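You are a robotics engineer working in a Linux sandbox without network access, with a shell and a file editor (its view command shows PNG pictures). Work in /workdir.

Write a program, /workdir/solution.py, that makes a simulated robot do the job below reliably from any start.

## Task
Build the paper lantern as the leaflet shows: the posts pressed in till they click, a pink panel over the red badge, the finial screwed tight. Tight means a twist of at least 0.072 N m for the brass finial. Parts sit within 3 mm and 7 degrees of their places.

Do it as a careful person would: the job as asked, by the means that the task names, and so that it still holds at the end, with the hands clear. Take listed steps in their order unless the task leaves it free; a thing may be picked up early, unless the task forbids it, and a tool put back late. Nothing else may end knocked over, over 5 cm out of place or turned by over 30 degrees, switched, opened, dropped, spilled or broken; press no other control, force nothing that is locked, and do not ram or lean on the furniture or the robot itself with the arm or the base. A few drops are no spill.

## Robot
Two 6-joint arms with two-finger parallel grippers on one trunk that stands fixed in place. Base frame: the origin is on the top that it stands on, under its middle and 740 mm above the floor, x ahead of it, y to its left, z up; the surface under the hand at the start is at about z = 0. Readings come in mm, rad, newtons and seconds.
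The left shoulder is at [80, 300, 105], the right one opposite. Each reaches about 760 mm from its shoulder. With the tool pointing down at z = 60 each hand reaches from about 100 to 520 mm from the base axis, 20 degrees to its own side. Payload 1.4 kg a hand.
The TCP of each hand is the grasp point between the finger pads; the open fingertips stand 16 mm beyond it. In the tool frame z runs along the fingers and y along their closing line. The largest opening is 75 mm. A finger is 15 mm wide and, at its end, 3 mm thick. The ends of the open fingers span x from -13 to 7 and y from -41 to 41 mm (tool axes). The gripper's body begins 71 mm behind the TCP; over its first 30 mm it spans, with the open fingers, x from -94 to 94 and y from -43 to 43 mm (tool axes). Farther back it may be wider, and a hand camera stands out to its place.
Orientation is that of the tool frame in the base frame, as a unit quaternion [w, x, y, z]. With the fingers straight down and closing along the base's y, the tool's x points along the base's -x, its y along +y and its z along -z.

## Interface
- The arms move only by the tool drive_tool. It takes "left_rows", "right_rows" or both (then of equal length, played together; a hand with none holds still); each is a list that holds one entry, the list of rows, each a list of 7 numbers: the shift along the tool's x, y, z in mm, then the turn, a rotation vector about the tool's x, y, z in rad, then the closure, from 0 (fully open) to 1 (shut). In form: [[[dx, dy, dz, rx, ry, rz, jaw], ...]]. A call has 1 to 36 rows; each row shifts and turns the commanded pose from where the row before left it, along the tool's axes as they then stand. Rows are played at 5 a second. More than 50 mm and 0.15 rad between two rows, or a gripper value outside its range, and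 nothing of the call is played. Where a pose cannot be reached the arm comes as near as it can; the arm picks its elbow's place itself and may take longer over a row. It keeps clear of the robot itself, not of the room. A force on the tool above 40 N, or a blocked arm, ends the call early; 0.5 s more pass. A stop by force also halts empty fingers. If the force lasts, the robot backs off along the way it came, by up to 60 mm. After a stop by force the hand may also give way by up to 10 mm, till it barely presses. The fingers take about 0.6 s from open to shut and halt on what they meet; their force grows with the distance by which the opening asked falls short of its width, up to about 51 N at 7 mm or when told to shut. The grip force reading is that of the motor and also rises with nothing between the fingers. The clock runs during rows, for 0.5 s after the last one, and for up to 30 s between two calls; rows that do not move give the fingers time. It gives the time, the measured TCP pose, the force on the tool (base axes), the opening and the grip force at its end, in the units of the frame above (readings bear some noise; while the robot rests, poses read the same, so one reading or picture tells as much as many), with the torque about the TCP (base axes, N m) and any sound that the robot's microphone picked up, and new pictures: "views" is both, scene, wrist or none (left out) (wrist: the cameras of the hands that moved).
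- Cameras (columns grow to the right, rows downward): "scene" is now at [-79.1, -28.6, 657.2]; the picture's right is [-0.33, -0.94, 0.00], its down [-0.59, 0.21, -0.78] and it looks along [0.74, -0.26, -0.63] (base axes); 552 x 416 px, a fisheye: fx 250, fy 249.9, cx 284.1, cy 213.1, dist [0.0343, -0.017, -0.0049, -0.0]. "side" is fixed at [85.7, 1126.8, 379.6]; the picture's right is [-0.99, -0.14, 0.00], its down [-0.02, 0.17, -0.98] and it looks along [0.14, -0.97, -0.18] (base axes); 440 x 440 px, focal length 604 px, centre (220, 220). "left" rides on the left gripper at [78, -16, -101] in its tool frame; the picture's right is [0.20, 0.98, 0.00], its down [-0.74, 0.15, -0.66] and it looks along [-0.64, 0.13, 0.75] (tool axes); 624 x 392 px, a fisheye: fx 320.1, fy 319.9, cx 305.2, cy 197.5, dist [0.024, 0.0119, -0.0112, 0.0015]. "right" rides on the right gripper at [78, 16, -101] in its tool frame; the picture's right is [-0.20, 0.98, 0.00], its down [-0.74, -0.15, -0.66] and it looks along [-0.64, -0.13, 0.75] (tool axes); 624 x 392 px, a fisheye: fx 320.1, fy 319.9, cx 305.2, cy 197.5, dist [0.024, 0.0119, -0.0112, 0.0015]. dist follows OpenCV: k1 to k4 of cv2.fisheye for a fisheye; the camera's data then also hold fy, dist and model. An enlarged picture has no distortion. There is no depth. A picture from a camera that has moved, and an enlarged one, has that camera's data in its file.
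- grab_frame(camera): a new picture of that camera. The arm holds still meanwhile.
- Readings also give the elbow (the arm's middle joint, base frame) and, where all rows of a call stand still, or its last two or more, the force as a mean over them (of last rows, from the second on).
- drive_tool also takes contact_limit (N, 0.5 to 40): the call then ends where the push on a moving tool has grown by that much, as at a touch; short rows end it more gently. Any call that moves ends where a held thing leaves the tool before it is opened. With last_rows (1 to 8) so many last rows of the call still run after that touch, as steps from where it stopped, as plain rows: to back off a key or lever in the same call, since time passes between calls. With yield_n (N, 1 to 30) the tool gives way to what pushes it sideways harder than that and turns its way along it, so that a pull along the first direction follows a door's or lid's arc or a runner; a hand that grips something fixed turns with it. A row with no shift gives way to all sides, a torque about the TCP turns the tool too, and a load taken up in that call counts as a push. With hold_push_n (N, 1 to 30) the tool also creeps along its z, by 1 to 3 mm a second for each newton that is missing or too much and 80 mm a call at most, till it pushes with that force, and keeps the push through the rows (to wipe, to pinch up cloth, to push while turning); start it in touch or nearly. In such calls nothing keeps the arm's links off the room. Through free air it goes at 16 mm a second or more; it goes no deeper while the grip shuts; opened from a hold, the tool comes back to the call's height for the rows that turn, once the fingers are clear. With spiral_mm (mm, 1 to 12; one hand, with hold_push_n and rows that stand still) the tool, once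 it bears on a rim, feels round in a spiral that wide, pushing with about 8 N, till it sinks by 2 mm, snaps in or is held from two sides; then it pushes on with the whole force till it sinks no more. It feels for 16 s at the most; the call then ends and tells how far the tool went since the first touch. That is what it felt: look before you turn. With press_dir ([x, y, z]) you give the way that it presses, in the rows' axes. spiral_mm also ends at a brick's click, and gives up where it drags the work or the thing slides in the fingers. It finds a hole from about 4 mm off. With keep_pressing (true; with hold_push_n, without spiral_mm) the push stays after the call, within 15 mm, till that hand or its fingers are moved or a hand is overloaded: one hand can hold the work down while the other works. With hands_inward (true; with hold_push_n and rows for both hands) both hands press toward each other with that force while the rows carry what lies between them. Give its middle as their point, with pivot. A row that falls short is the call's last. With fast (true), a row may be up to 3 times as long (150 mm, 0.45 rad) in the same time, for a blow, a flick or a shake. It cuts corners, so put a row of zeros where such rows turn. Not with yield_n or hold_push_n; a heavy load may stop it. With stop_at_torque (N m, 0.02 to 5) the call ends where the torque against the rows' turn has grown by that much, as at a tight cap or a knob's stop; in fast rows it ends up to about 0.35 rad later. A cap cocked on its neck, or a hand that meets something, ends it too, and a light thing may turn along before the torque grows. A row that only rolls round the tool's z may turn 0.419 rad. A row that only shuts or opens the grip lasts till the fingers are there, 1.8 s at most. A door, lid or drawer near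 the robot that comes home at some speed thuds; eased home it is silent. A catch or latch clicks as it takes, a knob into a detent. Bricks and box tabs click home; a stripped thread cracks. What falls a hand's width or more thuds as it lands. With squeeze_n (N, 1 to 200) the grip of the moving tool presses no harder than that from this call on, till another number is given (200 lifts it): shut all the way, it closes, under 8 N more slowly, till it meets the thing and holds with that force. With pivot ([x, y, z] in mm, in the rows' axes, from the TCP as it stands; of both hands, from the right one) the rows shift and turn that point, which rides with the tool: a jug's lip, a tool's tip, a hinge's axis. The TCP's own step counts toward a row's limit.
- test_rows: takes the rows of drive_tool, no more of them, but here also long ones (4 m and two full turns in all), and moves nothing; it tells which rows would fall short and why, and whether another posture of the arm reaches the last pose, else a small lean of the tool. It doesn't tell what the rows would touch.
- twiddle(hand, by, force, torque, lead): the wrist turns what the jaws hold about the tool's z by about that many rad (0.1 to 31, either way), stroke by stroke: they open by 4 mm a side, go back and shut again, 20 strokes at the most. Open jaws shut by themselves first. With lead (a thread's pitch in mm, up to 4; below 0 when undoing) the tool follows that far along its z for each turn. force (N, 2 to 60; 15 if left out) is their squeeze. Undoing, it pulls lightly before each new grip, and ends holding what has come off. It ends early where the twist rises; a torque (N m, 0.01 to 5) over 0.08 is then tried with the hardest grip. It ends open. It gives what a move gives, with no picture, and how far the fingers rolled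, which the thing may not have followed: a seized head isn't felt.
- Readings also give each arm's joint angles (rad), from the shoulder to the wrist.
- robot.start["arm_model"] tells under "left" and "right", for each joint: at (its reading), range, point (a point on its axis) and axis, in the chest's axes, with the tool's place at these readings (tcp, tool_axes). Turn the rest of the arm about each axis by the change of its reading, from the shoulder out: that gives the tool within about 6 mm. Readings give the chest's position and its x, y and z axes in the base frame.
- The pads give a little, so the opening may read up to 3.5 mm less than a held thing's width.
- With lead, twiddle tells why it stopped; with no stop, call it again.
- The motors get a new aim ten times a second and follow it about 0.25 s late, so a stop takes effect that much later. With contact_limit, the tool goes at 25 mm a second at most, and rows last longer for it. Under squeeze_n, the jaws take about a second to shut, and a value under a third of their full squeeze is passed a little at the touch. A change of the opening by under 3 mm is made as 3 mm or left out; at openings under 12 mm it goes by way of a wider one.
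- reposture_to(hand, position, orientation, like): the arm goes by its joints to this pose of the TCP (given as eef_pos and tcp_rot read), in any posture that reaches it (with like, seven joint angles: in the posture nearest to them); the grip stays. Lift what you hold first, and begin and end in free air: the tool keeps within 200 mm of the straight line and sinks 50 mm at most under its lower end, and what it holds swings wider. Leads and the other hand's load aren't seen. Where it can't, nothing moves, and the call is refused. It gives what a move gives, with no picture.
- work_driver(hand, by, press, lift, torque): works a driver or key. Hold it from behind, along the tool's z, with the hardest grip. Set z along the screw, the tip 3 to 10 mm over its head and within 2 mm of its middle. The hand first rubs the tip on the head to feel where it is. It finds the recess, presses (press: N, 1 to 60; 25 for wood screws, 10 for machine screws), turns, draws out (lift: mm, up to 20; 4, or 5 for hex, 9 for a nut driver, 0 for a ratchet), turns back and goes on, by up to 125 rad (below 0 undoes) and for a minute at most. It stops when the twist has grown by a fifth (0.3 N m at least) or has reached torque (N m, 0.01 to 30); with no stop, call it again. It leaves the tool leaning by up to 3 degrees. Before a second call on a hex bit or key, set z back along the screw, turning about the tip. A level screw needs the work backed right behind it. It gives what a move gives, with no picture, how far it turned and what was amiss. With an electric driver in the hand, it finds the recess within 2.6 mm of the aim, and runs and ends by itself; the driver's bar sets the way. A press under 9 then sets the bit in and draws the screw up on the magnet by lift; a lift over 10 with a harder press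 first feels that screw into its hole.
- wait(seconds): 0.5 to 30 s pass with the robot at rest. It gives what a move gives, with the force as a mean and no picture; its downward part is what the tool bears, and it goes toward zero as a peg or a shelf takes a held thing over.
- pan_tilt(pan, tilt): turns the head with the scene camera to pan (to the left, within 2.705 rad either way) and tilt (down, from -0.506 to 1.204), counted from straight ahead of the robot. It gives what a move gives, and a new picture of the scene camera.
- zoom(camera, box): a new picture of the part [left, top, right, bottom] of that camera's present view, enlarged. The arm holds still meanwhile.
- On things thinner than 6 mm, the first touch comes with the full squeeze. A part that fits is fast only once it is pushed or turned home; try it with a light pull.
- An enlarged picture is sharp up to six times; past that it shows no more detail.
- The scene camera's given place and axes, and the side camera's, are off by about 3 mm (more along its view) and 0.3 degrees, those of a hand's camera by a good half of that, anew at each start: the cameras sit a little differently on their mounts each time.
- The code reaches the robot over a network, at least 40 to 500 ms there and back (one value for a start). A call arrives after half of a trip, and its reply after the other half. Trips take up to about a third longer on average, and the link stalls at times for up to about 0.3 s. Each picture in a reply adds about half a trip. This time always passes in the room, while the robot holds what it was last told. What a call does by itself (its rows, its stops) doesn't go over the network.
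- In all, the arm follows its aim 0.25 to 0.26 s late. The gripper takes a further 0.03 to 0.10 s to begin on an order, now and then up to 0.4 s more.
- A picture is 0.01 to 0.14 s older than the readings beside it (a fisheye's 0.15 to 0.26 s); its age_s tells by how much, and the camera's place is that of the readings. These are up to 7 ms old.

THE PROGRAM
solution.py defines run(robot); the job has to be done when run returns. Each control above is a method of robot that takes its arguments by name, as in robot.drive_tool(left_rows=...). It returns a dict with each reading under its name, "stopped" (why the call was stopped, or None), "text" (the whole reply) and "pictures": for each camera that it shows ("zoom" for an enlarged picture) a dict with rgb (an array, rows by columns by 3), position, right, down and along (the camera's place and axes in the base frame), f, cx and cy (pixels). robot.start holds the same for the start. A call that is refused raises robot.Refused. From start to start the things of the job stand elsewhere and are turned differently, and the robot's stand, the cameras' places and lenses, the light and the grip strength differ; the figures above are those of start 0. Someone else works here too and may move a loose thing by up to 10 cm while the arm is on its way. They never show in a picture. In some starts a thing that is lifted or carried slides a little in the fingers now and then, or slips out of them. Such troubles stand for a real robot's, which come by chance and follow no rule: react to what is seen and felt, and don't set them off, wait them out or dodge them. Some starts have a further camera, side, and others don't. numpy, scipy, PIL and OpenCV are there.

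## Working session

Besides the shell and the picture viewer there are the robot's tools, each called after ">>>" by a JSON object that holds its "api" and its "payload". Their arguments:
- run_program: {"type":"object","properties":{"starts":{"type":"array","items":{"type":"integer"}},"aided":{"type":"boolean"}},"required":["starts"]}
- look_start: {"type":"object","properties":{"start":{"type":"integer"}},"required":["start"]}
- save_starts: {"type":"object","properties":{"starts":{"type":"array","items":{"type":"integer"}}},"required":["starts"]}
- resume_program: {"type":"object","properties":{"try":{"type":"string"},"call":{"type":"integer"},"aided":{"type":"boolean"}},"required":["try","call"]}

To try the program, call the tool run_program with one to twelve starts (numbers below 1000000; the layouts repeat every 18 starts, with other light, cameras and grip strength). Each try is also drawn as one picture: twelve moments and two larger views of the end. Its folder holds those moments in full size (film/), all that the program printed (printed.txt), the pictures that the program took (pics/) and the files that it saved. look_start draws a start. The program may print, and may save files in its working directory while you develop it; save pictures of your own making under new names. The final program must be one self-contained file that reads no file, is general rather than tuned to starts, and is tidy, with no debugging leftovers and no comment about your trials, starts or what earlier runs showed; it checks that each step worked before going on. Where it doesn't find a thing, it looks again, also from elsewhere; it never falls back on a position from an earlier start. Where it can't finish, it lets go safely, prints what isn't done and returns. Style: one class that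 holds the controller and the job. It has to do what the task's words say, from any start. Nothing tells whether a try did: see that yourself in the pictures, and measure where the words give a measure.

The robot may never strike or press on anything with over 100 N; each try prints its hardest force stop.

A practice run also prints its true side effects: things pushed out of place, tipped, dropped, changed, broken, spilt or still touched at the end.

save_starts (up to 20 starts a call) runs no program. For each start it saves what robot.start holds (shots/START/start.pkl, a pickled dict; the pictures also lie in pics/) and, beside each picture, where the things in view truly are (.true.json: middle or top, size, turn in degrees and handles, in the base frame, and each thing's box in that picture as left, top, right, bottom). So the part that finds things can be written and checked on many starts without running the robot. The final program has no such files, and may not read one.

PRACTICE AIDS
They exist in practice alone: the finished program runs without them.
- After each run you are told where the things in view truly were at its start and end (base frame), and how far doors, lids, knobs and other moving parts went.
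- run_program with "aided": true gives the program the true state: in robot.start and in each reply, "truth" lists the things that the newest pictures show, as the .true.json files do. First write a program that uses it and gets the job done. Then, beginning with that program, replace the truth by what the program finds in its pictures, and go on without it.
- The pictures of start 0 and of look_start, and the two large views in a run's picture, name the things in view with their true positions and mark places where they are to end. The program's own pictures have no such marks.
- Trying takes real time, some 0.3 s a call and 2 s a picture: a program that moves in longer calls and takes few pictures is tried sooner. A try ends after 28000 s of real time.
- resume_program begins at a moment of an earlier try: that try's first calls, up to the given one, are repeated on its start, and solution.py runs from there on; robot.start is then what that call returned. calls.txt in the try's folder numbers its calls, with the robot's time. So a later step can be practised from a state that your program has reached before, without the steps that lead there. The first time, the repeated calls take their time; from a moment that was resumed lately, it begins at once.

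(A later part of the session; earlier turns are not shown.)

```bash
cd /workdir; cat src/a_geometry.py src/b_arm.py src/c_parts.py
```

```text
"""Builds the paper lantern of the leaflet with two soft arms.

Lengths are in mm, angles in rad, poses are 4x4 matrices. The parts are found by
fitting their outlines to the pictures. One Kalman filter holds the parts' poses
together with the errors of the arms and the cameras.
"""
from types import SimpleNamespace as Record

import cv2
import numpy as np
from scipy.sparse.csgraph import dijkstra
from scipy.spatial import ConvexHull
from scipy.spatial.transform import Rotation

DEG = np.pi / 180
UP = np.array([0., 0., 1.])
CORNERS = [(1, 1), (-1, 1), (-1, -1), (1, -1)]


# ---------------------------------------------------------------- poses

def pose(place=(0, 0, 0), turn=(0, 0, 0)):
    """The pose with this place and this rotation vector."""
    T = np.eye(4)
    T[:3, :3] = cv2.Rodrigues(np.array(turn, float))[0]
    T[:3, 3] = place
    return T


def spin(axis, angle):
    """Turns about the x, y or z axis (0, 1, 2), for any array of angles."""
    i, j = (axis + 1) % 3, (axis + 2) % 3
    T = np.zeros(np.shape(angle) + (4, 4))
    T[..., axis, axis] = T[..., 3, 3] = 1
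    T[..., i, i] = T[..., j, j] = np.cos(angle)
    T[..., j, i] = np.sin(angle)
    T[..., i, j] = -np.sin(angle)
    return T


def turns(count):
    """So many equal turns about z."""
    return spin(2, np.arange(count) * 2 * np.pi / count)


def raised(height):
    return pose((0, 0, height))


def inv(T):
    return np.linalg.inv(T)


def apply(T, points):
    return np.asarray(points, float) @ np.swapaxes(T[..., :3, :3], -1, -2) + (
        T[..., None, :3, 3] if T.ndim > 2 else T[:3, 3])


def nudge(x):
    return pose(x[:3], x[3:])


def gap(A, B):
    """The shift and rotation vector that lead from A to B, in A's axes."""
    D = inv(A) @ B
    return np.r_[D[:3, 3], Rotation.from_matrix(D[:3, :3]).as_rotvec()]


def adjoint(T):
    """Takes a small nudge in T's axes to a twist about the origin of T's parent."""
    R = T[:3, :3]
    return np.block([[R, np.cross(T[:3, 3], R.T).T], [np.zeros((3, 3)), R]])


def between(A, B, share):
    return A @ nudge(gap(A, B) * share)


def length(v):
    return np.linalg.norm(v, axis=-1)


def unit(v):
    return v / np.maximum(length(v), 1e-9)[..., None]


def heading(T):
    return np.arctan2(T[1, 0], T[0, 0])


def lean(T):
    return np.arccos(np.clip(T[2, 2], -1, 1))


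def wrap(angle, period=2 * np.pi):
    return (angle + period / 2) % period - period / 2


def tool_turn(azimuth, tilt):
    """Fingers closing level, pointing down and tilted toward the azimuth."""
    return spin(2, azimuth) @ spin(1, np.pi - tilt)


# ---------------------------------------------------------------- the arms

ARM_FOOT = {'left': pose((60, 300, 0)), 'right': pose((60, -300, 0))}
CHAIN = [(2, raised(0)), (1, pose((20, 0, 105))), (1, raised(264)),
         (1, pose((-60, 0, 245))), (0, raised(74)), (2, raised(0))]
FLANGE_TO_TCP = pose((44, 0, 166.25))
JOINT_LOW = np.array([-2.3, -1.5, 0.4, -1.53, -1.45, -2.05])
JOINT_HIGH = np.array([2.3, 2.0, 3.0, 1.53, 1.45, 2.05])
LINK_WEIGHTS = [(1, 1.47, (0, 0, 132)), (2, .98, (-54, 0, 121)), (3, .47, (-54, 0, 58)),
                (4, .4, (0, 0, 3)), (5, .75, (0, 0, 70))]
JOINT_PLAY = np.array([2.8, 0, 0, 0, 1.5, .7]) * 1e-3
JOINT_SAG = np.array([0, .55, 1.8, 4.5, 18, 0]) * 1e-3      # rad per N m
JOINT_LAG = np.array([4, 8, 8.5, 8, 8, 6]) * 1e-3           # what friction takes of a command
JOINT_STIFFNESS = np.array([60, 60, 60, 10, 10, 10])        # N m per rad
LENS = {'left': np.array([78., -16, -101]), 'right': np.array([78., 16, -101])}


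def links(foot, q):
    """The frames of the six links and of the tool, for any array of postures."""
    T, frames = foot, []
    for k, (axis, offset) in enumerate(CHAIN):
        T = T @ offset @ spin(axis, q[..., k])
        frames.append(T)
    return frames + [T @ FLANGE_TO_TCP]


def tool_at(foot, q):
    return links(foot, q)[-1]


def joints_for(foot, T):
    """The posture for each tool pose, NaN where it is out of reach."""
    T = inv(foot) @ T
    wrist = (T @ inv(FLANGE_TO_TCP))[..., :3, 3]
    swing = np.arctan2(wrist[..., 1], wrist[..., 0])
    R = spin(2, -swing) @ T
    across = -np.arcsin(np.clip(R[..., 1, 2], -1, 1))
    pitch = wrap(np.arctan2(R[..., 0, 2], R[..., 2, 2]) - 2) + 2
    R = spin(0, -across) @ spin(1, -pitch) @ R
    out = length(wrist[..., :2]) - 20 - 74 * np.sin(pitch)
    high = wrist[..., 2] - 105 - 74 * np.cos(pitch)
    upper, lower = 264, np.hypot(245, 60)
    cosine = (out ** 2 + high ** 2 - upper ** 2 - lower ** 2) / (2 * upper * lower)
    bend = np.arccos(np.where(abs(cosine) < 1, cosine, np.nan))
    shoulder = np.arctan2(out, high) - np.arctan2(
        lower * np.sin(bend), upper + lower * np.cos(bend))
    elbow = bend + np.arctan2(60, 245)
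    return np.stack([swing, shoulder, elbow, pitch - shoulder - elbow, across,
                     np.arctan2(R[..., 1, 0], R[..., 0, 0])], -1)


def joint_room(q):
    """How far each posture is from the nearest joint limit."""
    return np.nan_to_num(np.minimum(q - JOINT_LOW, JOINT_HIGH - q).min(-1), nan=-1)


def joint_twists(foot, q):
    """For each joint, the twist (as in adjoint) that its turn gives the tool."""
    return np.array([adjoint(T)[:, 3 + axis] for T, (axis, _) in zip(links(foot, q), CHAIN)]).T


def weight_torques(q):
    """The torque in N m that the arm's own weight puts on each joint."""
    frames = links(np.eye(4), q)
    torques, mass, moment = np.zeros(np.shape(q)), 0, 0
    for k, kilos, middle in LINK_WEIGHTS[::-1]:
        T = frames[k]
        mass += kilos
        moment = moment + kilos * (T[..., :3, :3] @ middle + T[..., :3, 3])
        torque = np.cross(moment - mass * T[..., :3, 3], -9.81e-3 * UP)
        torques[..., k] = (torque * T[..., :3, CHAIN[k][0]]).sum(-1)
    return torques


LINK_BALLS = [
    np.array([(0, 0, 45, 55), (20, 0, 105, 58)]),
    np.linspace((0, 0, 50, 40), (0, 0, 264, 46), 6),
    np.r_[[(x, y, 0, 42) for x in (0, -45) for y in (-22, 22)],
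          np.linspace((-55, 0, 25, 50), (-60, 0, 200, 36), 6), [(-60, 0, 245, 44)]],
    np.array([(-25, 0, 35, 38), (-62, 0, 74, 36), (-25, 0, 74, 34)]),
    np.linspace((0, 0, 0, 34), (0, 0, 62, 33), 4),
]
HAND_BULK = np.array([(-44, 0, -60, 75), (-10, 0, -15, 50), (30, 0, -115, 25), (85, 0, -110, 38)])


def finger_outline(z):
    """From x, to x and thickness of a finger at this z of the tool."""
    stations = [-58, -45, -25, 0, 16]
    return (np.interp(z, stations, [-90, -68, -42, -15, -4]),
            np.interp(z, stations, [8, 8, 7, 6, 5]),
            np.interp(z, stations, [26, 21, 12, 6, 3]))


def hand_balls(side, opening):
    """Balls (x, y, z, radius) in the tool frame that cover the gripper."""
    balls = [(x, y, -75, 12) for x in np.linspace(-84, 0, 6) for y in np.linspace(-34, 34, 5)]
    balls += [(*(LENS[side] + (10, 0, -10)), 19)]
    balls += list(np.linspace((-5, 0, -120, 8), (65, LENS[side][1], -112, 8), 5))
    for z in (14.5, 11, 7, 2, -4, -11, -19, -28, -38, -50):
        back, front, thick = finger_outline(z)
        r = thick / 2
        for x in np.linspace(back + r, front - r, 3 + int((front - back) / 25)):
            balls += [(x, sign * (opening / 2 + r), z, r) for sign in (-1, 1)]
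    return np.array(balls)


def body_balls(foot, q, hand):
    """Middles (postures, balls, 3) and radii of the balls that cover an arm."""
    frames = links(foot, np.atleast_2d(q))
    groups = list(zip(frames, LINK_BALLS)) + [(frames[-1], hand)]
    return (np.concatenate([apply(T, balls[:, :3]) for T, balls in groups], 1),
            np.concatenate([balls[:, 3] for _, balls in groups]))


def distance_to_block(points, T, half):
    excess = abs(apply(inv(T), points)) - half
    return length(np.maximum(excess, 0)) + np.minimum(excess.max(-1), 0)


SLACK = np.array([1.6, .7, .7, .9, 1., .8]) * 1e-3          # what stays unknown after a move


# ---------------------------------------------------------------- the parts' shapes

def box(x0, x1, y0, y1, z0, z1):
    return [(x, y, z) for x in (x0, x1) for y in (y0, y1) for z in (z0, z1)]


def ring(radius, z, x=0, y=0, sides=24):
    return [(x + radius * np.cos(a), y + radius * np.sin(a), z)
            for a in np.arange(sides) * 2 * np.pi / sides]


def square(half, z, x=0, y=0):
    return [(x + half * a, y + half * b, z) for a, b in CORNERS]


def lathe(*profile, sides=24):
    return [p for radius, z in profile for p in ring(radius, z, sides=sides)]


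def fourfold(points):
    return [apply(spin(2, k * np.pi / 2), points) for k in range(4)]


def make_shape(solids, marks=(), step=1.5):
    """A union of convex solids, with points along its edges and its flat marks."""
    planes, edges = [], []
    for k, corners in enumerate(solids):
        hull = ConvexHull(np.array(corners, float))
        planes.append(np.unique(hull.equations.round(5), axis=0))
        for i, triangle in enumerate(hull.simplices):
            for c, j in enumerate(hull.neighbors[i]):
                n1, n2 = hull.equations[i, :3], hull.equations[j, :3]
                if j > i and n1 @ n2 < 0.9999:
                    edges.append((*hull.points[np.delete(triangle, c)], n1, n2, k))
    for corners, normal in marks:
        corners = np.array(corners, float)
        edges += [(a, b, normal, normal, -1) for a, b in zip(corners, np.roll(corners, -1, 0))]
    rows = []
    for a, b, n1, n2, k in edges:
        n = max(1, round(length(b - a) / step))
        rows += [np.r_[a + (b - a) * (i + .5) / n, unit(b - a), n1, n2, k, length(b - a) / n]
                 for i in range(n)]
    rows = np.array(rows)
    for k, faces in enumerate(planes):
        buried = (rows[:, :3] @ faces[:, :3].T + faces[:, 3]).max(1) < 0.03
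        rows = rows[~(buried & (rows[:, 12] != k) & (rows[:, 12] >= 0))]
    corners = np.concatenate(solids)
    low, high = corners.min(0), corners.max(0)
    return Record(points=rows[:, :3], tangent=rows[:, 3:6], n1=rows[:, 6:9], n2=rows[:, 9:12],
                  mark=rows[:, 12] < 0, step=rows[:, 13], planes=planes, solids=solids,
                  middle=(low + high) / 2, half=(high - low) / 2)


def block(x, y, z0, z1, at=(0, 0)):
    """A box for keeping clear of: its pose and its half sizes."""
    return pose((*at, (z0 + z1) / 2)), np.array([x, y, (z1 - z0) / 2])


def ground(point):
    """What a part rests on at this point, as a box."""
    return block(250, 250, -20, point[2], point[:2])


def fill_with_balls(blocks):
    balls = []
    for T, half in blocks:
        pitch = np.clip(half.min(), 7, 12)
        spans = [np.linspace(-1, 1, int(np.ceil(h / pitch))) * max(h - pitch * .7, 0) for h in half]
        middles = apply(T, np.stack(np.meshgrid(*spans), -1).reshape(-1, 3))
        balls.append(np.c_[middles, np.full(len(middles), min(pitch, half.min() + 2))])
    return np.concatenate(balls)


RACK_PLACES = (-105, -35, 35, 105)


def make_kinds():
    """Each kind of part: its shape with z up from its foot, its bulk and its symmetry."""
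    def kind(shape, blocks, ways, faint=0.):
        return Record(shape=shape, blocks=blocks, balls=fill_with_balls(blocks), ways=ways, faint=faint)

    column = [(x, y, z) for z, inner in ((10, 1.8), (117, 1.8), (122, 4.2))
              for x in (inner, 9) for y in (inner, 9)]
    frame_side = [(x * a, a, z) for a in (34, 54) for x in (-1, 1) for z in (0, 8)]
    arch = [(27 * np.cos(a), 76 + 27 * np.sin(a)) for a in np.linspace(0, np.pi, 13)]
    arch += [(-27, 8), (27, 8)]
    kit = [box(-150, 150, -48, 192, 0, 8)]
    for x in RACK_PLACES:
        kit += [box(x - 9, x + 9, -9, 9, 22, 134), box(x + 1, x + 3, 74.5, 149.5, 26, 118)]
    eaves = fourfold([(58.5, -58.5, 4.9), (58.5, 58.5, 4.9)])
    return {
        'kit': kind(make_shape(kit, step=3), [block(150, 120, 0, 141, (0, 72))], 1),
        'base': kind(make_shape(
            [box(-56, 56, -56, 56, 0, 26)],
            [(square(5.36, 26, 43 * a, 43 * b), UP) for a, b in CORNERS] + [(ring(20.15, 26), UP)]),
            [block(56, 56, 0, 26)], 1),
        'light': kind(make_shape(
            [lathe((18, 0), (19, 1), (19, 26), (18.6, 26.8), (17.8, 27.2), sides=32),
             lathe((2.7, 27.2), (5.1, 35.3), (.6, 47), sides=12)], step=1),
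            [block(18, 18, 0, 27), block(5, 5, 27, 47)], 24),
        'post': kind(make_shape(
            fourfold(column) + [box(-4, 4, -4, 4, 10, 122), square(4, 0) + square(5, 1) + square(5, 10),
                                lathe((4, 122), (4, 126.5), (2.6, 129), sides=12)], step=1),
            [block(9, 9, 0, 122), block(4, 4, 122, 129)], 4),
        'panel': kind(make_shape(
            [box(-37.5, 37.5, -1, 1, 0, 110)],
            [([(x, y, z) for x, z in arch], (0, y, 0)) for y in (-1, 1)], step=2),
            [block(37.5, 1, 0, 110)], 2),
        'frame': kind(make_shape(
            fourfold(frame_side) + [box(-34, 34, -8, 8, 0, 19.4),
                                    lathe((3, 19.4), (3, 60), (1.8, 62), sides=12)],
            [(ring(4.9, 8, 43 * a, 43 * b, 16), UP) for a, b in CORNERS]),
            [block(54, 10, 0, 8, (0, y)) for y in (-44, 44)]
            + [block(10, 34, 0, 8, (x, 0)) for x in (-44, 44)]
            + [block(34, 8, 0, 19.4), block(3, 3, 19.4, 62)], 2),
        'roof': kind(make_shape(
            [square(58.5, 0) + square(58.5, 7.6) + square(14, 41), square(13.8, 40) + square(13.8, 51)],
            [(ring(4, 51, sides=16), UP)] + [(e, unit(e.mean(0) * [1, 1, 0])) for e in eaves]),
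            [block(58.5, 58.5, 0, 11), block(45, 45, 11, 21), block(30, 30, 21, 32),
             block(13.8, 13.8, 32, 51)], 4),
        'finial': kind(make_shape(
            [lathe((12, 0), (12, 12), (5.1, 15)),
             lathe((5.1, 15), (6.7, 18.5), (7.5, 20.5), (6.7, 24), (2, 30))],
            [(ring(3.2, 0, sides=16), -UP)], step=.8),
            [block(11, 11, 0, 13), block(7, 7, 13, 30)], 24, faint=.14),
    }


def looks(tints, radius, spot, stances, high, lean):
    """How a loose part is found.

    tints: the low and high ends of its colours; radius: how far these spread round a spot of
    its frame; stances: the height of that spot, a lean and headings in degrees; high and
    lean: how far it may be off these.
    """
    poses = [raised(z) @ spin(2, angle * DEG) @ spin(1, tip * DEG) @ pose(-np.array(spot))
             for z, tip, angles in stances for angle in angles]
    return Record(tints=tints, radius=radius, height=stances[0][0], stances=np.array(poses),
                  doubt=np.array([5, 5, high, lean, lean, .08]))


GREY = [(-.3, .12, .15), (1.3, .36, .42)]
PINK = [(-1, -.6, .14), (.5, -.1, .6)]
GREEN = [(-1, .27, -.12), (.5, .58, .17)]
RED = [(-1.6, -1.4, -.2), (.6, -.2, .7)]
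BROWN = [(-1.8, -.2, .1), (-.15, .16, .34)]
TEAL = [(-1.2, .58, .15), (.7, 1.2, .55)]
BRASS = [(-2.2, -.4, -1.8), (1, .3, -.24)]
LOOKS = {
    'base': looks([GREY], 50, (0, 0, 24), [(24, 0, range(0, 90, 6))], .3, .003),
    'kit': looks([PINK, GREEN], 110, (0, 112, 80), [(80, 0, range(0, 360, 4))], .3, .003),
    'frame': looks([BROWN], 50, (0, 0, 8), [(13, 0, range(0, 180, 6))], 4, .04),
    'roof': looks([TEAL], 50, (0, 0, 20), [(25, 0, range(0, 90, 6))], 4, .03),
    'light': looks([GREY], 17, (0, 0, 20), [(24, 0, [0]), (25, 17, range(0, 360, 45))], 4, .1),
    'finial': looks([BRASS], 12, (0, 0, 11), [(16, 90, range(0, 360, 15)), (15, 0, [0])], 4, .08),
}


def holding(spots, sides, tilts, opening, width, squeeze, lift, entry, within, press=0,
            leeway=((0, 0),), back=50, free=2):
    """How a kind of part is handled.

    spots: ways to grip it, best first: a height on its axis, the x and z in the tool frame
    where that point then lies, and how far over its seat it is let go; sides: from how many
    sides; tilts: the best, least and most tilt of the tool in degrees; opening: of the jaws
    round it; width: what they then read; squeeze: in N; lift: what frees it from where it
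    stands; entry: how far over its seat it first meets the lantern; within: how well it is
    aimed; press: with how many N it is set down; leeway: heights over its seat and the
    degrees it may lean there; back: how far the hand stands back before and after; free: the
    least room round the fingers.
    """
    return Record(**locals())


HOLDS = {
    'light': holding([(20, 0, 9, 1.5)], 24, (8, -8, 44), 58, 37, 20, 30, 12, 1.2, free=0),
    'post': holding([(z, 0, 0, 0) for z in (88, 98, 108)], 4, (8, -8, 56), 40, 17, 200, 28, 10, .9),
    'panel': holding([(110, -9, -12, 3), (110, -16, -25, 5), (110, -22, -37, 10), (110, -28, -48, 19)],
                     2, (20, -4, 64), 24, 2, 35, 32, 112, 1.3,
                     leeway=((20, 0), (60, 1.5), (80, 3), (97, 6), (118, 13))),
    'frame': holding([(38, 0, 3, 0)], 24, (12, -8, 48), 30, 5, 200, 25, 7, 1.2, press=3),
    'roof': holding([(46, 0, 11, 0)], 4, (16, 0, 56), 48, 27, 200, 25, 60, 1.2, press=3,
                    leeway=((14, 0), (66, 8)), back=35),
    'finial': holding([(10.5, -2, 10, 0)], 24, (16, 16, 48), 36, 23, 25, 25, 8, .8, back=40, free=-1),
}
HOVER = 6
FEELING = [(0, 0), (0, 0), (1, 0), (-1, 0), (0, 1), (0, -1), (1.5, 1), (-1.5, -1), (1.5, -1), (-1.5, 1)]

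BOARD = 8           # the top of the board that the roof lies on
ROD_TOP = 8         # over the roof
PITCH = 1           # of the rod's thread
TIGHT = .072        # N m
STEPS = [
    ('light', [raised(14)]),
    ('post', [pose((43 * a, 43 * b, 16)) for a, b in CORNERS]),
    ('pink panel', [turn @ pose((0, -43, 26)) for turn in turns(4)[::2]]),
    ('green panel', [turn @ pose((0, -43, 26)) for turn in turns(4)[1::2]]),
    ('frame', [raised(138)]),
    ('roof', [raised(141)]),
]
```

```bash
cd /workdir; cat src/d_vision.py src/e_core.py src/f_see.py
```

```text
# ---------------------------------------------------------------- outlines in pictures

def camera_pose(picture):
    axes = np.array([picture['right'], picture['down'], picture['along']]).T
    return pose(picture['position'], Rotation.from_matrix(axes).as_rotvec())


def project(picture, points):
    """The pixels of points given in the camera's frame."""
    if 'dist' in picture:
        radius = np.maximum(length(points[..., :2]), 1e-9)
        angle = np.arctan2(radius, points[..., 2])
        scale = angle * np.polyval([*picture['dist'][::-1], 1], np.minimum(angle ** 2, 2)) / radius
    else:
        scale = 1 / np.maximum(points[..., 2], 1e-3)
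    focal = [picture['f'], picture.get('fy', picture['f'])]
    return points[..., :2] * scale[..., None] * focal + [picture['cx'] - .5, picture['cy'] - .5]


def in_picture(picture, pixels, border=3):
    size = np.array(picture['rgb'].shape[1::-1])
    return ((pixels > border) & (pixels < size - 1 - border)).all(-1)


def behind_shape(points, shape, T, margin):
    """Which points of the camera's frame the shape at pose T hides."""
    eye = inv(T)[:3, 3]
    rays = apply(inv(T), points) - eye
    hidden = np.zeros(len(points), bool)
    for faces in shape.planes:
        slope = rays @ faces[:, :3].T
        slope = np.where(abs(slope) < 1e-9, 1e-9, slope)
        cross = -(faces[:, :3] @ eye + faces[:, 3] - margin) / slope
        enter = np.where(slope < 0, cross, 0).max(1, initial=0)
        hidden |= enter < np.where(slope > 0, cross, 1).min(1, initial=1)
    return hidden


def behind_balls(points, middles, radii):
    """Which points of the camera's frame the balls hide."""
    along = unit(points) @ middles.T
    aside = (middles ** 2).sum(1) - along ** 2
    return ((aside < radii ** 2) & (along > 0) & (along < length(points)[:, None] + radii / 2)).any(1)


def outline(picture, shape, T, hides, most=400):
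    """The points of the shape's outline and creases that the picture should show."""
    sight = unit(inv(T)[:3, 3] - shape.points)
    a, b = (sight * shape.n1).sum(1), (sight * shape.n2).sum(1)
    rim = a * b < 0
    crease = (np.minimum(a, b) > 0.12) & (((shape.n1 * shape.n2).sum(1) < 0.8) | shape.mark)
    index = np.flatnonzero(rim | crease)
    index = index[in_picture(picture, project(picture, apply(T, shape.points[index])))]
    stride = max(1, len(index) // most)
    index = index[::stride]
    points = apply(T, shape.points[index])
    free = ~behind_shape(points, shape, T, -0.15) & ~hides(points)
    index, points = index[free], points[free]
    pixels = project(picture, points)

    def in_pixels(direction):
        return (project(picture, points + 0.1 * direction[index] @ T[:3, :3].T) - pixels) * 10

    along = in_pixels(shape.tangent)
    normal = unit(along[:, ::-1] * [1, -1])
    normal[(normal * in_pixels(shape.n1 + shape.n2)).sum(1) < 0] *= -1
    return Record(points=shape.points[index], pixels=pixels, normal=normal, rim=rim[index],
                  firm=rim[index] | shape.mark[index],
                  size=length(along) * shape.step[index] * stride)


def smoothed(picture):
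    if 'smooth' not in picture:
        picture['smooth'] = cv2.GaussianBlur(
            np.sqrt(picture['rgb'].astype(np.float32) + 4) * 16, (0, 0), 0.8)
    return picture['smooth']


def edge_offsets(picture, line, reach):
    """For each outline point, how far off the likeliest edge lies, and its strength."""
    steps = np.arange(-reach - 2, reach + 2.25, 0.5)
    tangent = line.normal[:, ::-1] * [-1, 1]
    profile = 0
    for aside in (-1.5, 0, 1.5):
        at = ((line.pixels + aside * tangent)[:, None]
              + steps[:, None] * line.normal[:, None]).astype(np.float32)
        profile += cv2.remap(smoothed(picture), at[..., 0], at[..., 1], cv2.INTER_LINEAR,
                             borderMode=cv2.BORDER_REPLICATE) / 3
    slope = length(profile[:, 4:] - profile[:, :-4]) / 2
    before, here, after, steps = slope[:, :-2], slope[:, 1:-1], slope[:, 2:], steps[3:-3]
    merit = ((here >= before) & (here > after)) * here / (here + 6) * np.exp(-(steps / reach) ** 2)
    best = np.arange(len(merit)), merit.argmax(1)
    bend = np.minimum(before[best] - 2 * here[best] + after[best], -1e-6)
    offset = steps[best[1]] + 0.25 * np.clip((before[best] - after[best]) / bend, -2, 2)
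    return offset, here[best] * (merit[best] > 0)


def pixel_slopes(picture, T, points):
    """How the points' pixels move with a nudge of the pose: (points, 2, 6)."""
    pixels = project(picture, apply(T, points))
    return np.stack([(project(picture, apply(T @ nudge(x), points)) - pixels) / x.sum()
                     for x in np.diag([.02] * 3 + [2e-4] * 3)], -1)


def best_shift(picture, line, reach):
    """The shift in pixels that lays the outline on the most edges, and how well it then lies."""
    coarse = max(1, int(reach / 25))
    slopes = picture.setdefault('slopes', {})
    if coarse not in slopes:
        image = cv2.resize(cv2.GaussianBlur(smoothed(picture), (0, 0), .6 * coarse + .4), None,
                           fx=1 / coarse, fy=1 / coarse, interpolation=cv2.INTER_AREA)
        slopes[coarse] = [
            np.pad(cv2.Sobel(image, cv2.CV_32F, *way) / 8, ((54, 54), (54, 54), (0, 0)))
            for way in ((1, 0), (0, 1))]
    dx, dy = slopes[coarse]
    r, merit, total = int(reach / coarse) + 1, 0, 0
    for i in np.linspace(0, len(line.pixels) - 1, min(150, len(line.pixels))).astype(int):
        x, y = np.round((line.pixels[i] + .5) / coarse - .5).astype(int) + 54
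        window = np.s_[y - r:y + r + 1, x - r:x + r + 1]
        slope = length(dx[window] * line.normal[i, 0] + dy[window] * line.normal[i, 1])
        merit += slope / (slope + 6) * line.size[i]
        total += line.size[i]
    shift = np.array(np.unravel_index(merit.argmax(), merit.shape))[::-1] - r
    return shift * coarse, merit.max() / total


def slide_onto_edges(picture, shape, T, spread, hides, reach):
    """Moves a pose within its spread so that its outline shifts onto the most edges."""
    line = outline(picture, shape, T, hides)
    if len(line.size) < 12:
        return T, 0
    slope = pixel_slopes(picture, T, line.points).mean(0)
    shift, merit = best_shift(picture, line, min(reach, 200))
    return T @ nudge(spread @ slope.T @ np.linalg.solve(slope @ spread @ slope.T, shift)), merit


def fit_from(picture, shape, T, expected, spread, hides, reaches):
    """Pulls the outline at pose T onto the edges. Returns None if too little of it shows."""
    prior = np.zeros((7, 7))
    prior[:6, :6] = inv(spread)
    prior[6, 6] = 1 / (0.2 + 0.08 * picture['f'] / length(T[:3, 3])) ** 2
    for reach in reaches:
        line = outline(picture, shape, T, hides)
        if len(line.size) < 12:
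            return None
        offset, strength = edge_offsets(picture, line, reach)
        J = np.c_[np.einsum('ni,nik->nk', line.normal, pixel_slopes(picture, T, line.points)),
                  line.rim]
        trust = np.minimum(line.size, 12) / 6 * (strength / (strength + 4)) ** 2 * (strength > 1)
        x, away = np.zeros(7), np.r_[gap(expected, T), 0]
        for k in range(6):
            weight = trust / (1 + ((offset - J @ x) / max(.5, reach / (2 + k))) ** 2) ** 2
            H = J.T @ (J * weight[:, None])
            x = np.linalg.solve(H + prior, J.T @ (weight * offset) - prior @ away)
        T = T @ nudge(x[:6])
    miss = offset - J @ x
    pull = J.T @ (weight * miss) - prior[6] * x[6]
    H[6, 6] += prior[6, 6]
    swell = H[:6, 6] / H[6, 6]
    counted = line.size * np.where(line.firm, 1, .3)
    matched = np.exp(-miss ** 2) * np.clip(strength / 2 - .4, 0, 1)
    return Record(T=T, information=H[:6, :6] - np.outer(swell, H[6, :6]),
                  pull=pull[:6] - swell * pull[6], score=counted @ matched / counted.sum(),
                  shown=counted.sum(), line=line, miss=miss)


def fit_outline(picture, shape, expected, spread, hides, tries=6):
    """The best fit of the shape near its expected pose in the camera's frame."""
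    line = outline(picture, shape, expected, hides)
    if len(line.size) < 12:
        return None
    slopes = pixel_slopes(picture, expected, line.points)
    doubt = np.sqrt(np.einsum('nik,kl,nil->n', slopes, spread, slopes).mean())
    reaches = [r for r in (14, 9, 6) if r < 3 * doubt + 3] + [4, 2.5, 2]
    draws = np.random.default_rng(0).multivariate_normal(np.zeros(6), spread, tries)
    draws[0] = 0
    best = None
    for k, draw in enumerate(draws):
        T = expected @ nudge(draw)
        if doubt > 5 or k:
            T = slide_onto_edges(picture, shape, T, spread, hides, 2.5 * doubt + 3)[0]
        fit = fit_from(picture, shape, T, expected, spread, hides, reaches)
        if fit:
            away = gap(expected, fit.T)
            fit.surprise = away @ np.linalg.solve(spread, away)
            fit.merit = fit.score - 0.004 * fit.surprise
            if not best or fit.merit > best.merit:
                best = fit
        if best and best.merit > 0.88 - 0.02 * k:
            break
    return best




def tints_of(picture):
    """The log of brightness, green over red and blue over green, less those of the table's wood."""
    if 'tints' not in picture:
        logs = np.log(cv2.GaussianBlur(picture['rgb'].astype(np.float32), (0, 0), 1) + 4)
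        image = logs @ np.array([[1 / 3, -1, 0], [1 / 3, 1, -1], [1 / 3, 0, 1]])
        samples, wood = image[::4, ::4].reshape(-1, 3), np.array([4.7, -.28, -.35])
        for _ in range(3):
            near = samples[(abs(samples - wood) < [1, .16, .16]).all(1)]
            wood = np.median(near, 0) if len(near) > 200 else wood
        picture['tints'] = (image - wood).astype(np.float32)
    return picture['tints']


def tinted(picture, pixels, tints):
    """Which of the pixels lie between the low and the high end of one of the tints."""
    shown = in_picture(picture, pixels)
    x, y = np.moveaxis(np.round(pixels * shown[..., None]).astype(int), -1, 0)
    tint = tints_of(picture)[y, x]
    return shown & np.any([((tint > low) & (tint < high)).all(-1) for low, high in tints], 0)


def suited(picture, kind):
    """The picture in which to fit a part: brass shows by its colour, not its gleam and shadow."""
    if kind != 'finial':
        return picture
    if 'brass' not in picture:
        image = np.dstack([np.clip(tints_of(picture)[..., 2], -.5, .1) * 100,
                           np.minimum(smoothed(picture)[..., 2], 170) * .2, 0 * smoothed(picture)[..., 0]])
        picture['brass'] = {**picture, 'smooth': image, 'slopes': {}}
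    return picture['brass']
# ---------------------------------------------------------------- the controller and the job

class Setback(Exception):
    """A step did not go as planned."""


class LanternBuilder:

    def __init__(self, robot):
        self.robot = robot
        self.random = np.random.default_rng(1)
        self.kinds = make_kinds()
        self.covariance = np.zeros((0, 0))
        self.nodes, self.parts, self.arms = {}, {}, {}
        self.racks, self.spare = [], None
        self.right_bound, self.left_bound = -430, None
        self.badge_seen, self.tight, self.heard = False, False, ''
        start = robot.start
        self.wide_view = start['pictures']['scene']
        self.head = camera_pose(self.wide_view)
        self.add_node('scene', 'head', np.eye(4), [3, 3, 4, .006, .006, .006])
        self.add_node('close-up', None, np.eye(4), np.zeros(6))
        for side in ARM_FOOT:
            self.add_arm(side, start)

    # ------------------------------------------------------------ what is where

    def add_states(self, deviations):
        n = len(self.covariance)
        self.covariance = np.pad(self.covariance, (0, len(deviations)))
        self.covariance[n:, n:] = np.diag(np.square(deviations))
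        return slice(n, n + len(deviations))

    def add_node(self, name, parent, local, deviations):
        self.nodes[name] = Record(name=name, parent=parent, local=local,
                                  states=self.add_states(deviations))
        return self.nodes[name]

    def add_arm(self, side, start):
        """An arm truly stands off its readings by its foot, joint offsets, sag and slack."""
        read = self.read_pose(start, side)
        mount = inv(read) @ camera_pose(start['pictures'][side])
        arm = self.arms[side] = Record(
            side=side, aim=read, q=joints_for(ARM_FOOT[side], read), mount=mount,
            width=start[side + '_width'], jaw=1 - min(start[side + '_width'] / 75, 1),
            force=np.zeros(3), load=None, way=np.zeros(6), trim=np.zeros(6), missed=np.zeros(6),
            calibrated=False, aside=np.zeros(2),
            offset=np.zeros(6), sag=JOINT_SAG.copy(), slack=np.zeros(6),
            foot=self.add_node(side + ' foot', None, ARM_FOOT[side], [10, 10, 10, .01, .025, .005]),
            offset_states=self.add_states([.03, .025, .025, .05, .035, .045]),
            sag_states=self.add_states(JOINT_SAG * .4 + 2e-4),
            slack_states=self.add_states(SLACK))
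        self.add_node(side + ' camera', side, mount, [1.5, 1.5, 2, .004, .004, .004])
        read_q = arm.q
        for swing in (-.8, 0, .8):
            for rest in ((0, 1.8, 1.3), (.7, 1.1, 1.1)):
                arm.q = np.array([swing, *rest, 0, 0])
                T, twists = self.frame(side)
                error = gap(T, tool_at(ARM_FOOT[side], arm.q))
                trust = np.diag([1 / 12 ** 2] * 3 + [0] * 3)
                self.correct(adjoint(inv(T)) @ twists, trust, trust @ error)
        arm.q = read_q

    @staticmethod
    def read_pose(reply, side):
        w, x, y, z = reply[side + '_tcp_rot']
        return pose(reply[side + '_eef_pos'], Rotation.from_quat([x, y, z, w]).as_rotvec())

    @staticmethod
    def misreading(arm, q):
        return arm.offset + arm.sag * weight_torques(q)

    def posture(self, arm):
        return arm.q + self.misreading(arm, arm.q) + arm.slack

    def where(self, name):
        if name is None:
            return np.eye(4)
        if name == 'head':
            return self.head
        if name in self.arms:
            return tool_at(self.arms[name].foot.local, self.posture(self.arms[name]))
        return self.where(self.nodes[name].parent) @ self.nodes[name].local

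    def frame(self, name):
        """The pose of a hand, camera or part, and its twist for each state's error."""
        T = self.where(name)
        if name in (None, 'head'):
            return T, np.zeros((6, len(self.covariance)))
        if name in self.arms:
            arm = self.arms[name]
            twists = self.frame(arm.foot.name)[1]
            joints = joint_twists(arm.foot.local, self.posture(arm))
            twists[:, arm.offset_states] = twists[:, arm.slack_states] = joints
            twists[:, arm.sag_states] = joints * weight_torques(arm.q)
        else:
            twists = self.frame(self.nodes[name].parent)[1]
            twists[:, self.nodes[name].states] = adjoint(T)
        return T, twists

    def relation(self, seer, name):
        """The pose of one thing in another's frame, and its nudge for each state's error."""
        (A, seer_twists), (B, twists) = self.frame(seer), self.frame(name)
        return inv(A) @ B, adjoint(inv(B)) @ (twists - seer_twists)

    def correct(self, slopes, information, pull):
        """The Kalman step for a measurement in information form."""
        cross = self.covariance @ slopes.T
        gain = cross @ inv(np.eye(len(pull)) + information @ slopes @ cross)
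        self.covariance -= gain @ information @ cross.T
        self.covariance = (self.covariance + self.covariance.T) / 2
        step = gain @ pull
        for node in self.nodes.values():
            node.local = node.local @ nudge(step[node.states])
        for arm in self.arms.values():
            arm.offset = arm.offset + step[arm.offset_states]
            arm.sag = arm.sag + step[arm.sag_states]
            arm.slack = arm.slack + step[arm.slack_states]

    def rests_on(self, name, height, support=None, level=.003):
        """Takes it as known that a part stands upright at this height of a part or the table."""
        T, slopes = self.relation(support, name)
        error = gap(T, pose((*T[:2, 3], height), (0, 0, heading(T))))
        trust = np.diag([0, 0, 1 / .15 ** 2, 1 / level ** 2, 1 / level ** 2, 0])
        self.correct(slopes, trust, trust @ error)

    def doubt(self, node, deviations, axes=np.eye(4)):
        """Adds doubt to a node's pose; the deviations are in the given frame of its parent."""
        A = adjoint(inv(node.local) @ axes)
        self.covariance[node.states, node.states] += A @ np.diag(np.square(deviations)) @ A.T

    def attach(self, node, parent, local, deviations, axes=None):
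        """Starts a node's pose afresh. Its doubt is in the parent's axes unless given."""
        node.parent, node.local = parent, local
        self.covariance[node.states] = self.covariance[:, node.states] = 0
        self.doubt(node, deviations, pose(local[:3, 3]) if axes is None else axes)

    def add_part(self, name, kind, local, deviations, parent=None):
        part = self.nodes.get(name) or self.add_node(name, parent, local, np.zeros(6))
        part.kind, part.sort, part.buried, part.seat = kind, kind, -20, None
        self.parts[name] = part
        self.attach(part, parent, local, deviations)
        return part

    def take_posture(self, arm, read):
        """Takes a new reading. The joints' play takes up the first of any move."""
        q = joints_for(ARM_FOOT[arm.side], read)
        moved, arm.q = q - arm.q, q
        keep = np.exp(-max(abs(moved).max() - .0015, 0) / np.where(JOINT_PLAY > 0, .012, .4))
        arm.slack = np.where(JOINT_PLAY > 0, np.clip(arm.slack - moved, -JOINT_PLAY - 1e-3 * keep,
                                                     JOINT_PLAY + 1e-3 * keep), arm.slack * keep)
        self.covariance[arm.slack_states] *= keep[:, None]
        self.covariance[:, arm.slack_states] *= keep
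        self.covariance[arm.slack_states, arm.slack_states] += np.diag((1 - keep ** 2) * SLACK ** 2)

    def take(self, reply):
        for side, arm in self.arms.items():
            if side + '_eef_pos' in reply:
                self.take_posture(arm, self.read_pose(reply, side))
                arm.width = reply[side + '_width']
                arm.force = np.array(reply.get(side + '_mean force', reply[side + '_contact_force']))
        self.heard += reply['text']
        return reply

    # ------------------------------------------------------------ looking

    def turn_head(self, point):
        ahead = point - self.head[:3, 3]
        reply = self.robot.pan_tilt(pan=float(np.arctan2(ahead[1], ahead[0])),
                                    tilt=float(min(np.arctan2(-ahead[2], length(ahead[:2])), 1.2)))
        self.wide_view = self.take(reply)['pictures']['scene']

    def enlarge(self, camera, view, point, radius):
        seen = apply(inv(camera_pose(view)), point)
        size = np.array(view['rgb'].shape[1::-1])
        half = np.clip(view['f'] * radius / length(seen), size[0] / 14, size[1] / 2 - 1)
        middle = np.clip(project(view, seen), half, size - half)
        corners = [int(v) for v in (*(middle - half), *(middle + half))]
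        return self.robot.zoom(camera=camera, box=corners)['pictures']['zoom']

    def snap(self, camera, point=None, radius=0):
        """A picture from the head or a hand; with a radius it is enlarged round the point."""
        if camera == 'scene':
            if unit(apply(inv(camera_pose(self.wide_view)), point))[2] < np.cos(.5):
                self.turn_head(point)
            return self.recall({**self.enlarge(camera, self.wide_view, point, radius), 'node': 'scene'})
        arm, node = self.arms[camera], camera + ' camera'
        view = {**self.take(self.robot.grab_frame(camera=camera))['pictures'][camera], 'node': node}
        self.take_posture(arm, camera_pose(view) @ inv(arm.mount))
        if not radius:
            return view
        picture = self.enlarge(camera, view, apply(camera_pose(view) @ inv(self.where(node)), point), radius)
        self.attach(self.nodes['close-up'], node, inv(camera_pose(view)) @ camera_pose(picture), np.zeros(6))
        return {**picture, 'node': 'close-up'}

    def recall(self, picture):
        """Takes the head to be turned as it was for this picture."""
        if picture['node'] == 'scene':
            self.head = camera_pose(picture)
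        return picture

    def hider(self, camera, name):
        """A test for which points of the camera's frame are hidden by all but the named part."""
        C = self.where(camera)
        balls = []
        for side, arm in self.arms.items():
            middles, radii = body_balls(arm.foot.local, self.posture(arm), hand_balls(side, arm.width))
            middles = apply(inv(C), middles[0])
            outside = length(middles) > radii + 12
            balls.append((middles[outside], radii[outside] + (2.5 if arm.calibrated else 8)))
        middles, radii = (np.concatenate(v) for v in zip(*balls))
        others = [(self.kinds[part.kind].shape, inv(C) @ self.where(part.name))
                  for part in self.parts.values() if part.name != name]
        buried = self.parts[name].buried if name in self.parts else -20

        def hides(points):
            hidden = behind_balls(points, middles, radii) | (apply(C, points)[:, 2] < buried - 1)
            for shape, T in others:
                if behind_balls(points, apply(T, [shape.middle]), length(shape.half[None]) * 2).any():
                    hidden |= behind_shape(points, shape, T, 0.6)
            return hidden
        return hides

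    def measure(self, picture, name, least=0.55, tries=5):
        """Fits a part in the picture and, if it is there, corrects the whole estimate.

        Returns whether it is there, or None if the picture cannot tell.
        """
        kind = self.parts[name].kind
        expected, slopes = self.relation(picture['node'], name)
        floor = np.diag(np.square([.08, .08, .08, .0012, .0012, .0012]))
        spread = slopes @ self.covariance @ slopes.T + 4 * floor
        fit = fit_outline(suited(picture, kind), self.kinds[kind].shape, expected, spread,
                          self.hider(picture['node'], name), tries)
        if not fit or fit.shown < 90:
            return None
        if fit.score < least - self.kinds[kind].faint or fit.surprise > 60:
            return False
        away = gap(expected, fit.T)
        floor += np.diag(np.square(.04 * np.repeat(length(away.reshape(2, 3)), 3)))
        soften = inv(np.eye(6) + fit.information @ floor)
        self.correct(slopes, soften @ fit.information, soften @ (fit.pull + fit.information @ away))
        return True

    def middle(self, name):
        return apply(self.where(name), self.kinds[self.parts[name].kind].shape.middle)
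```

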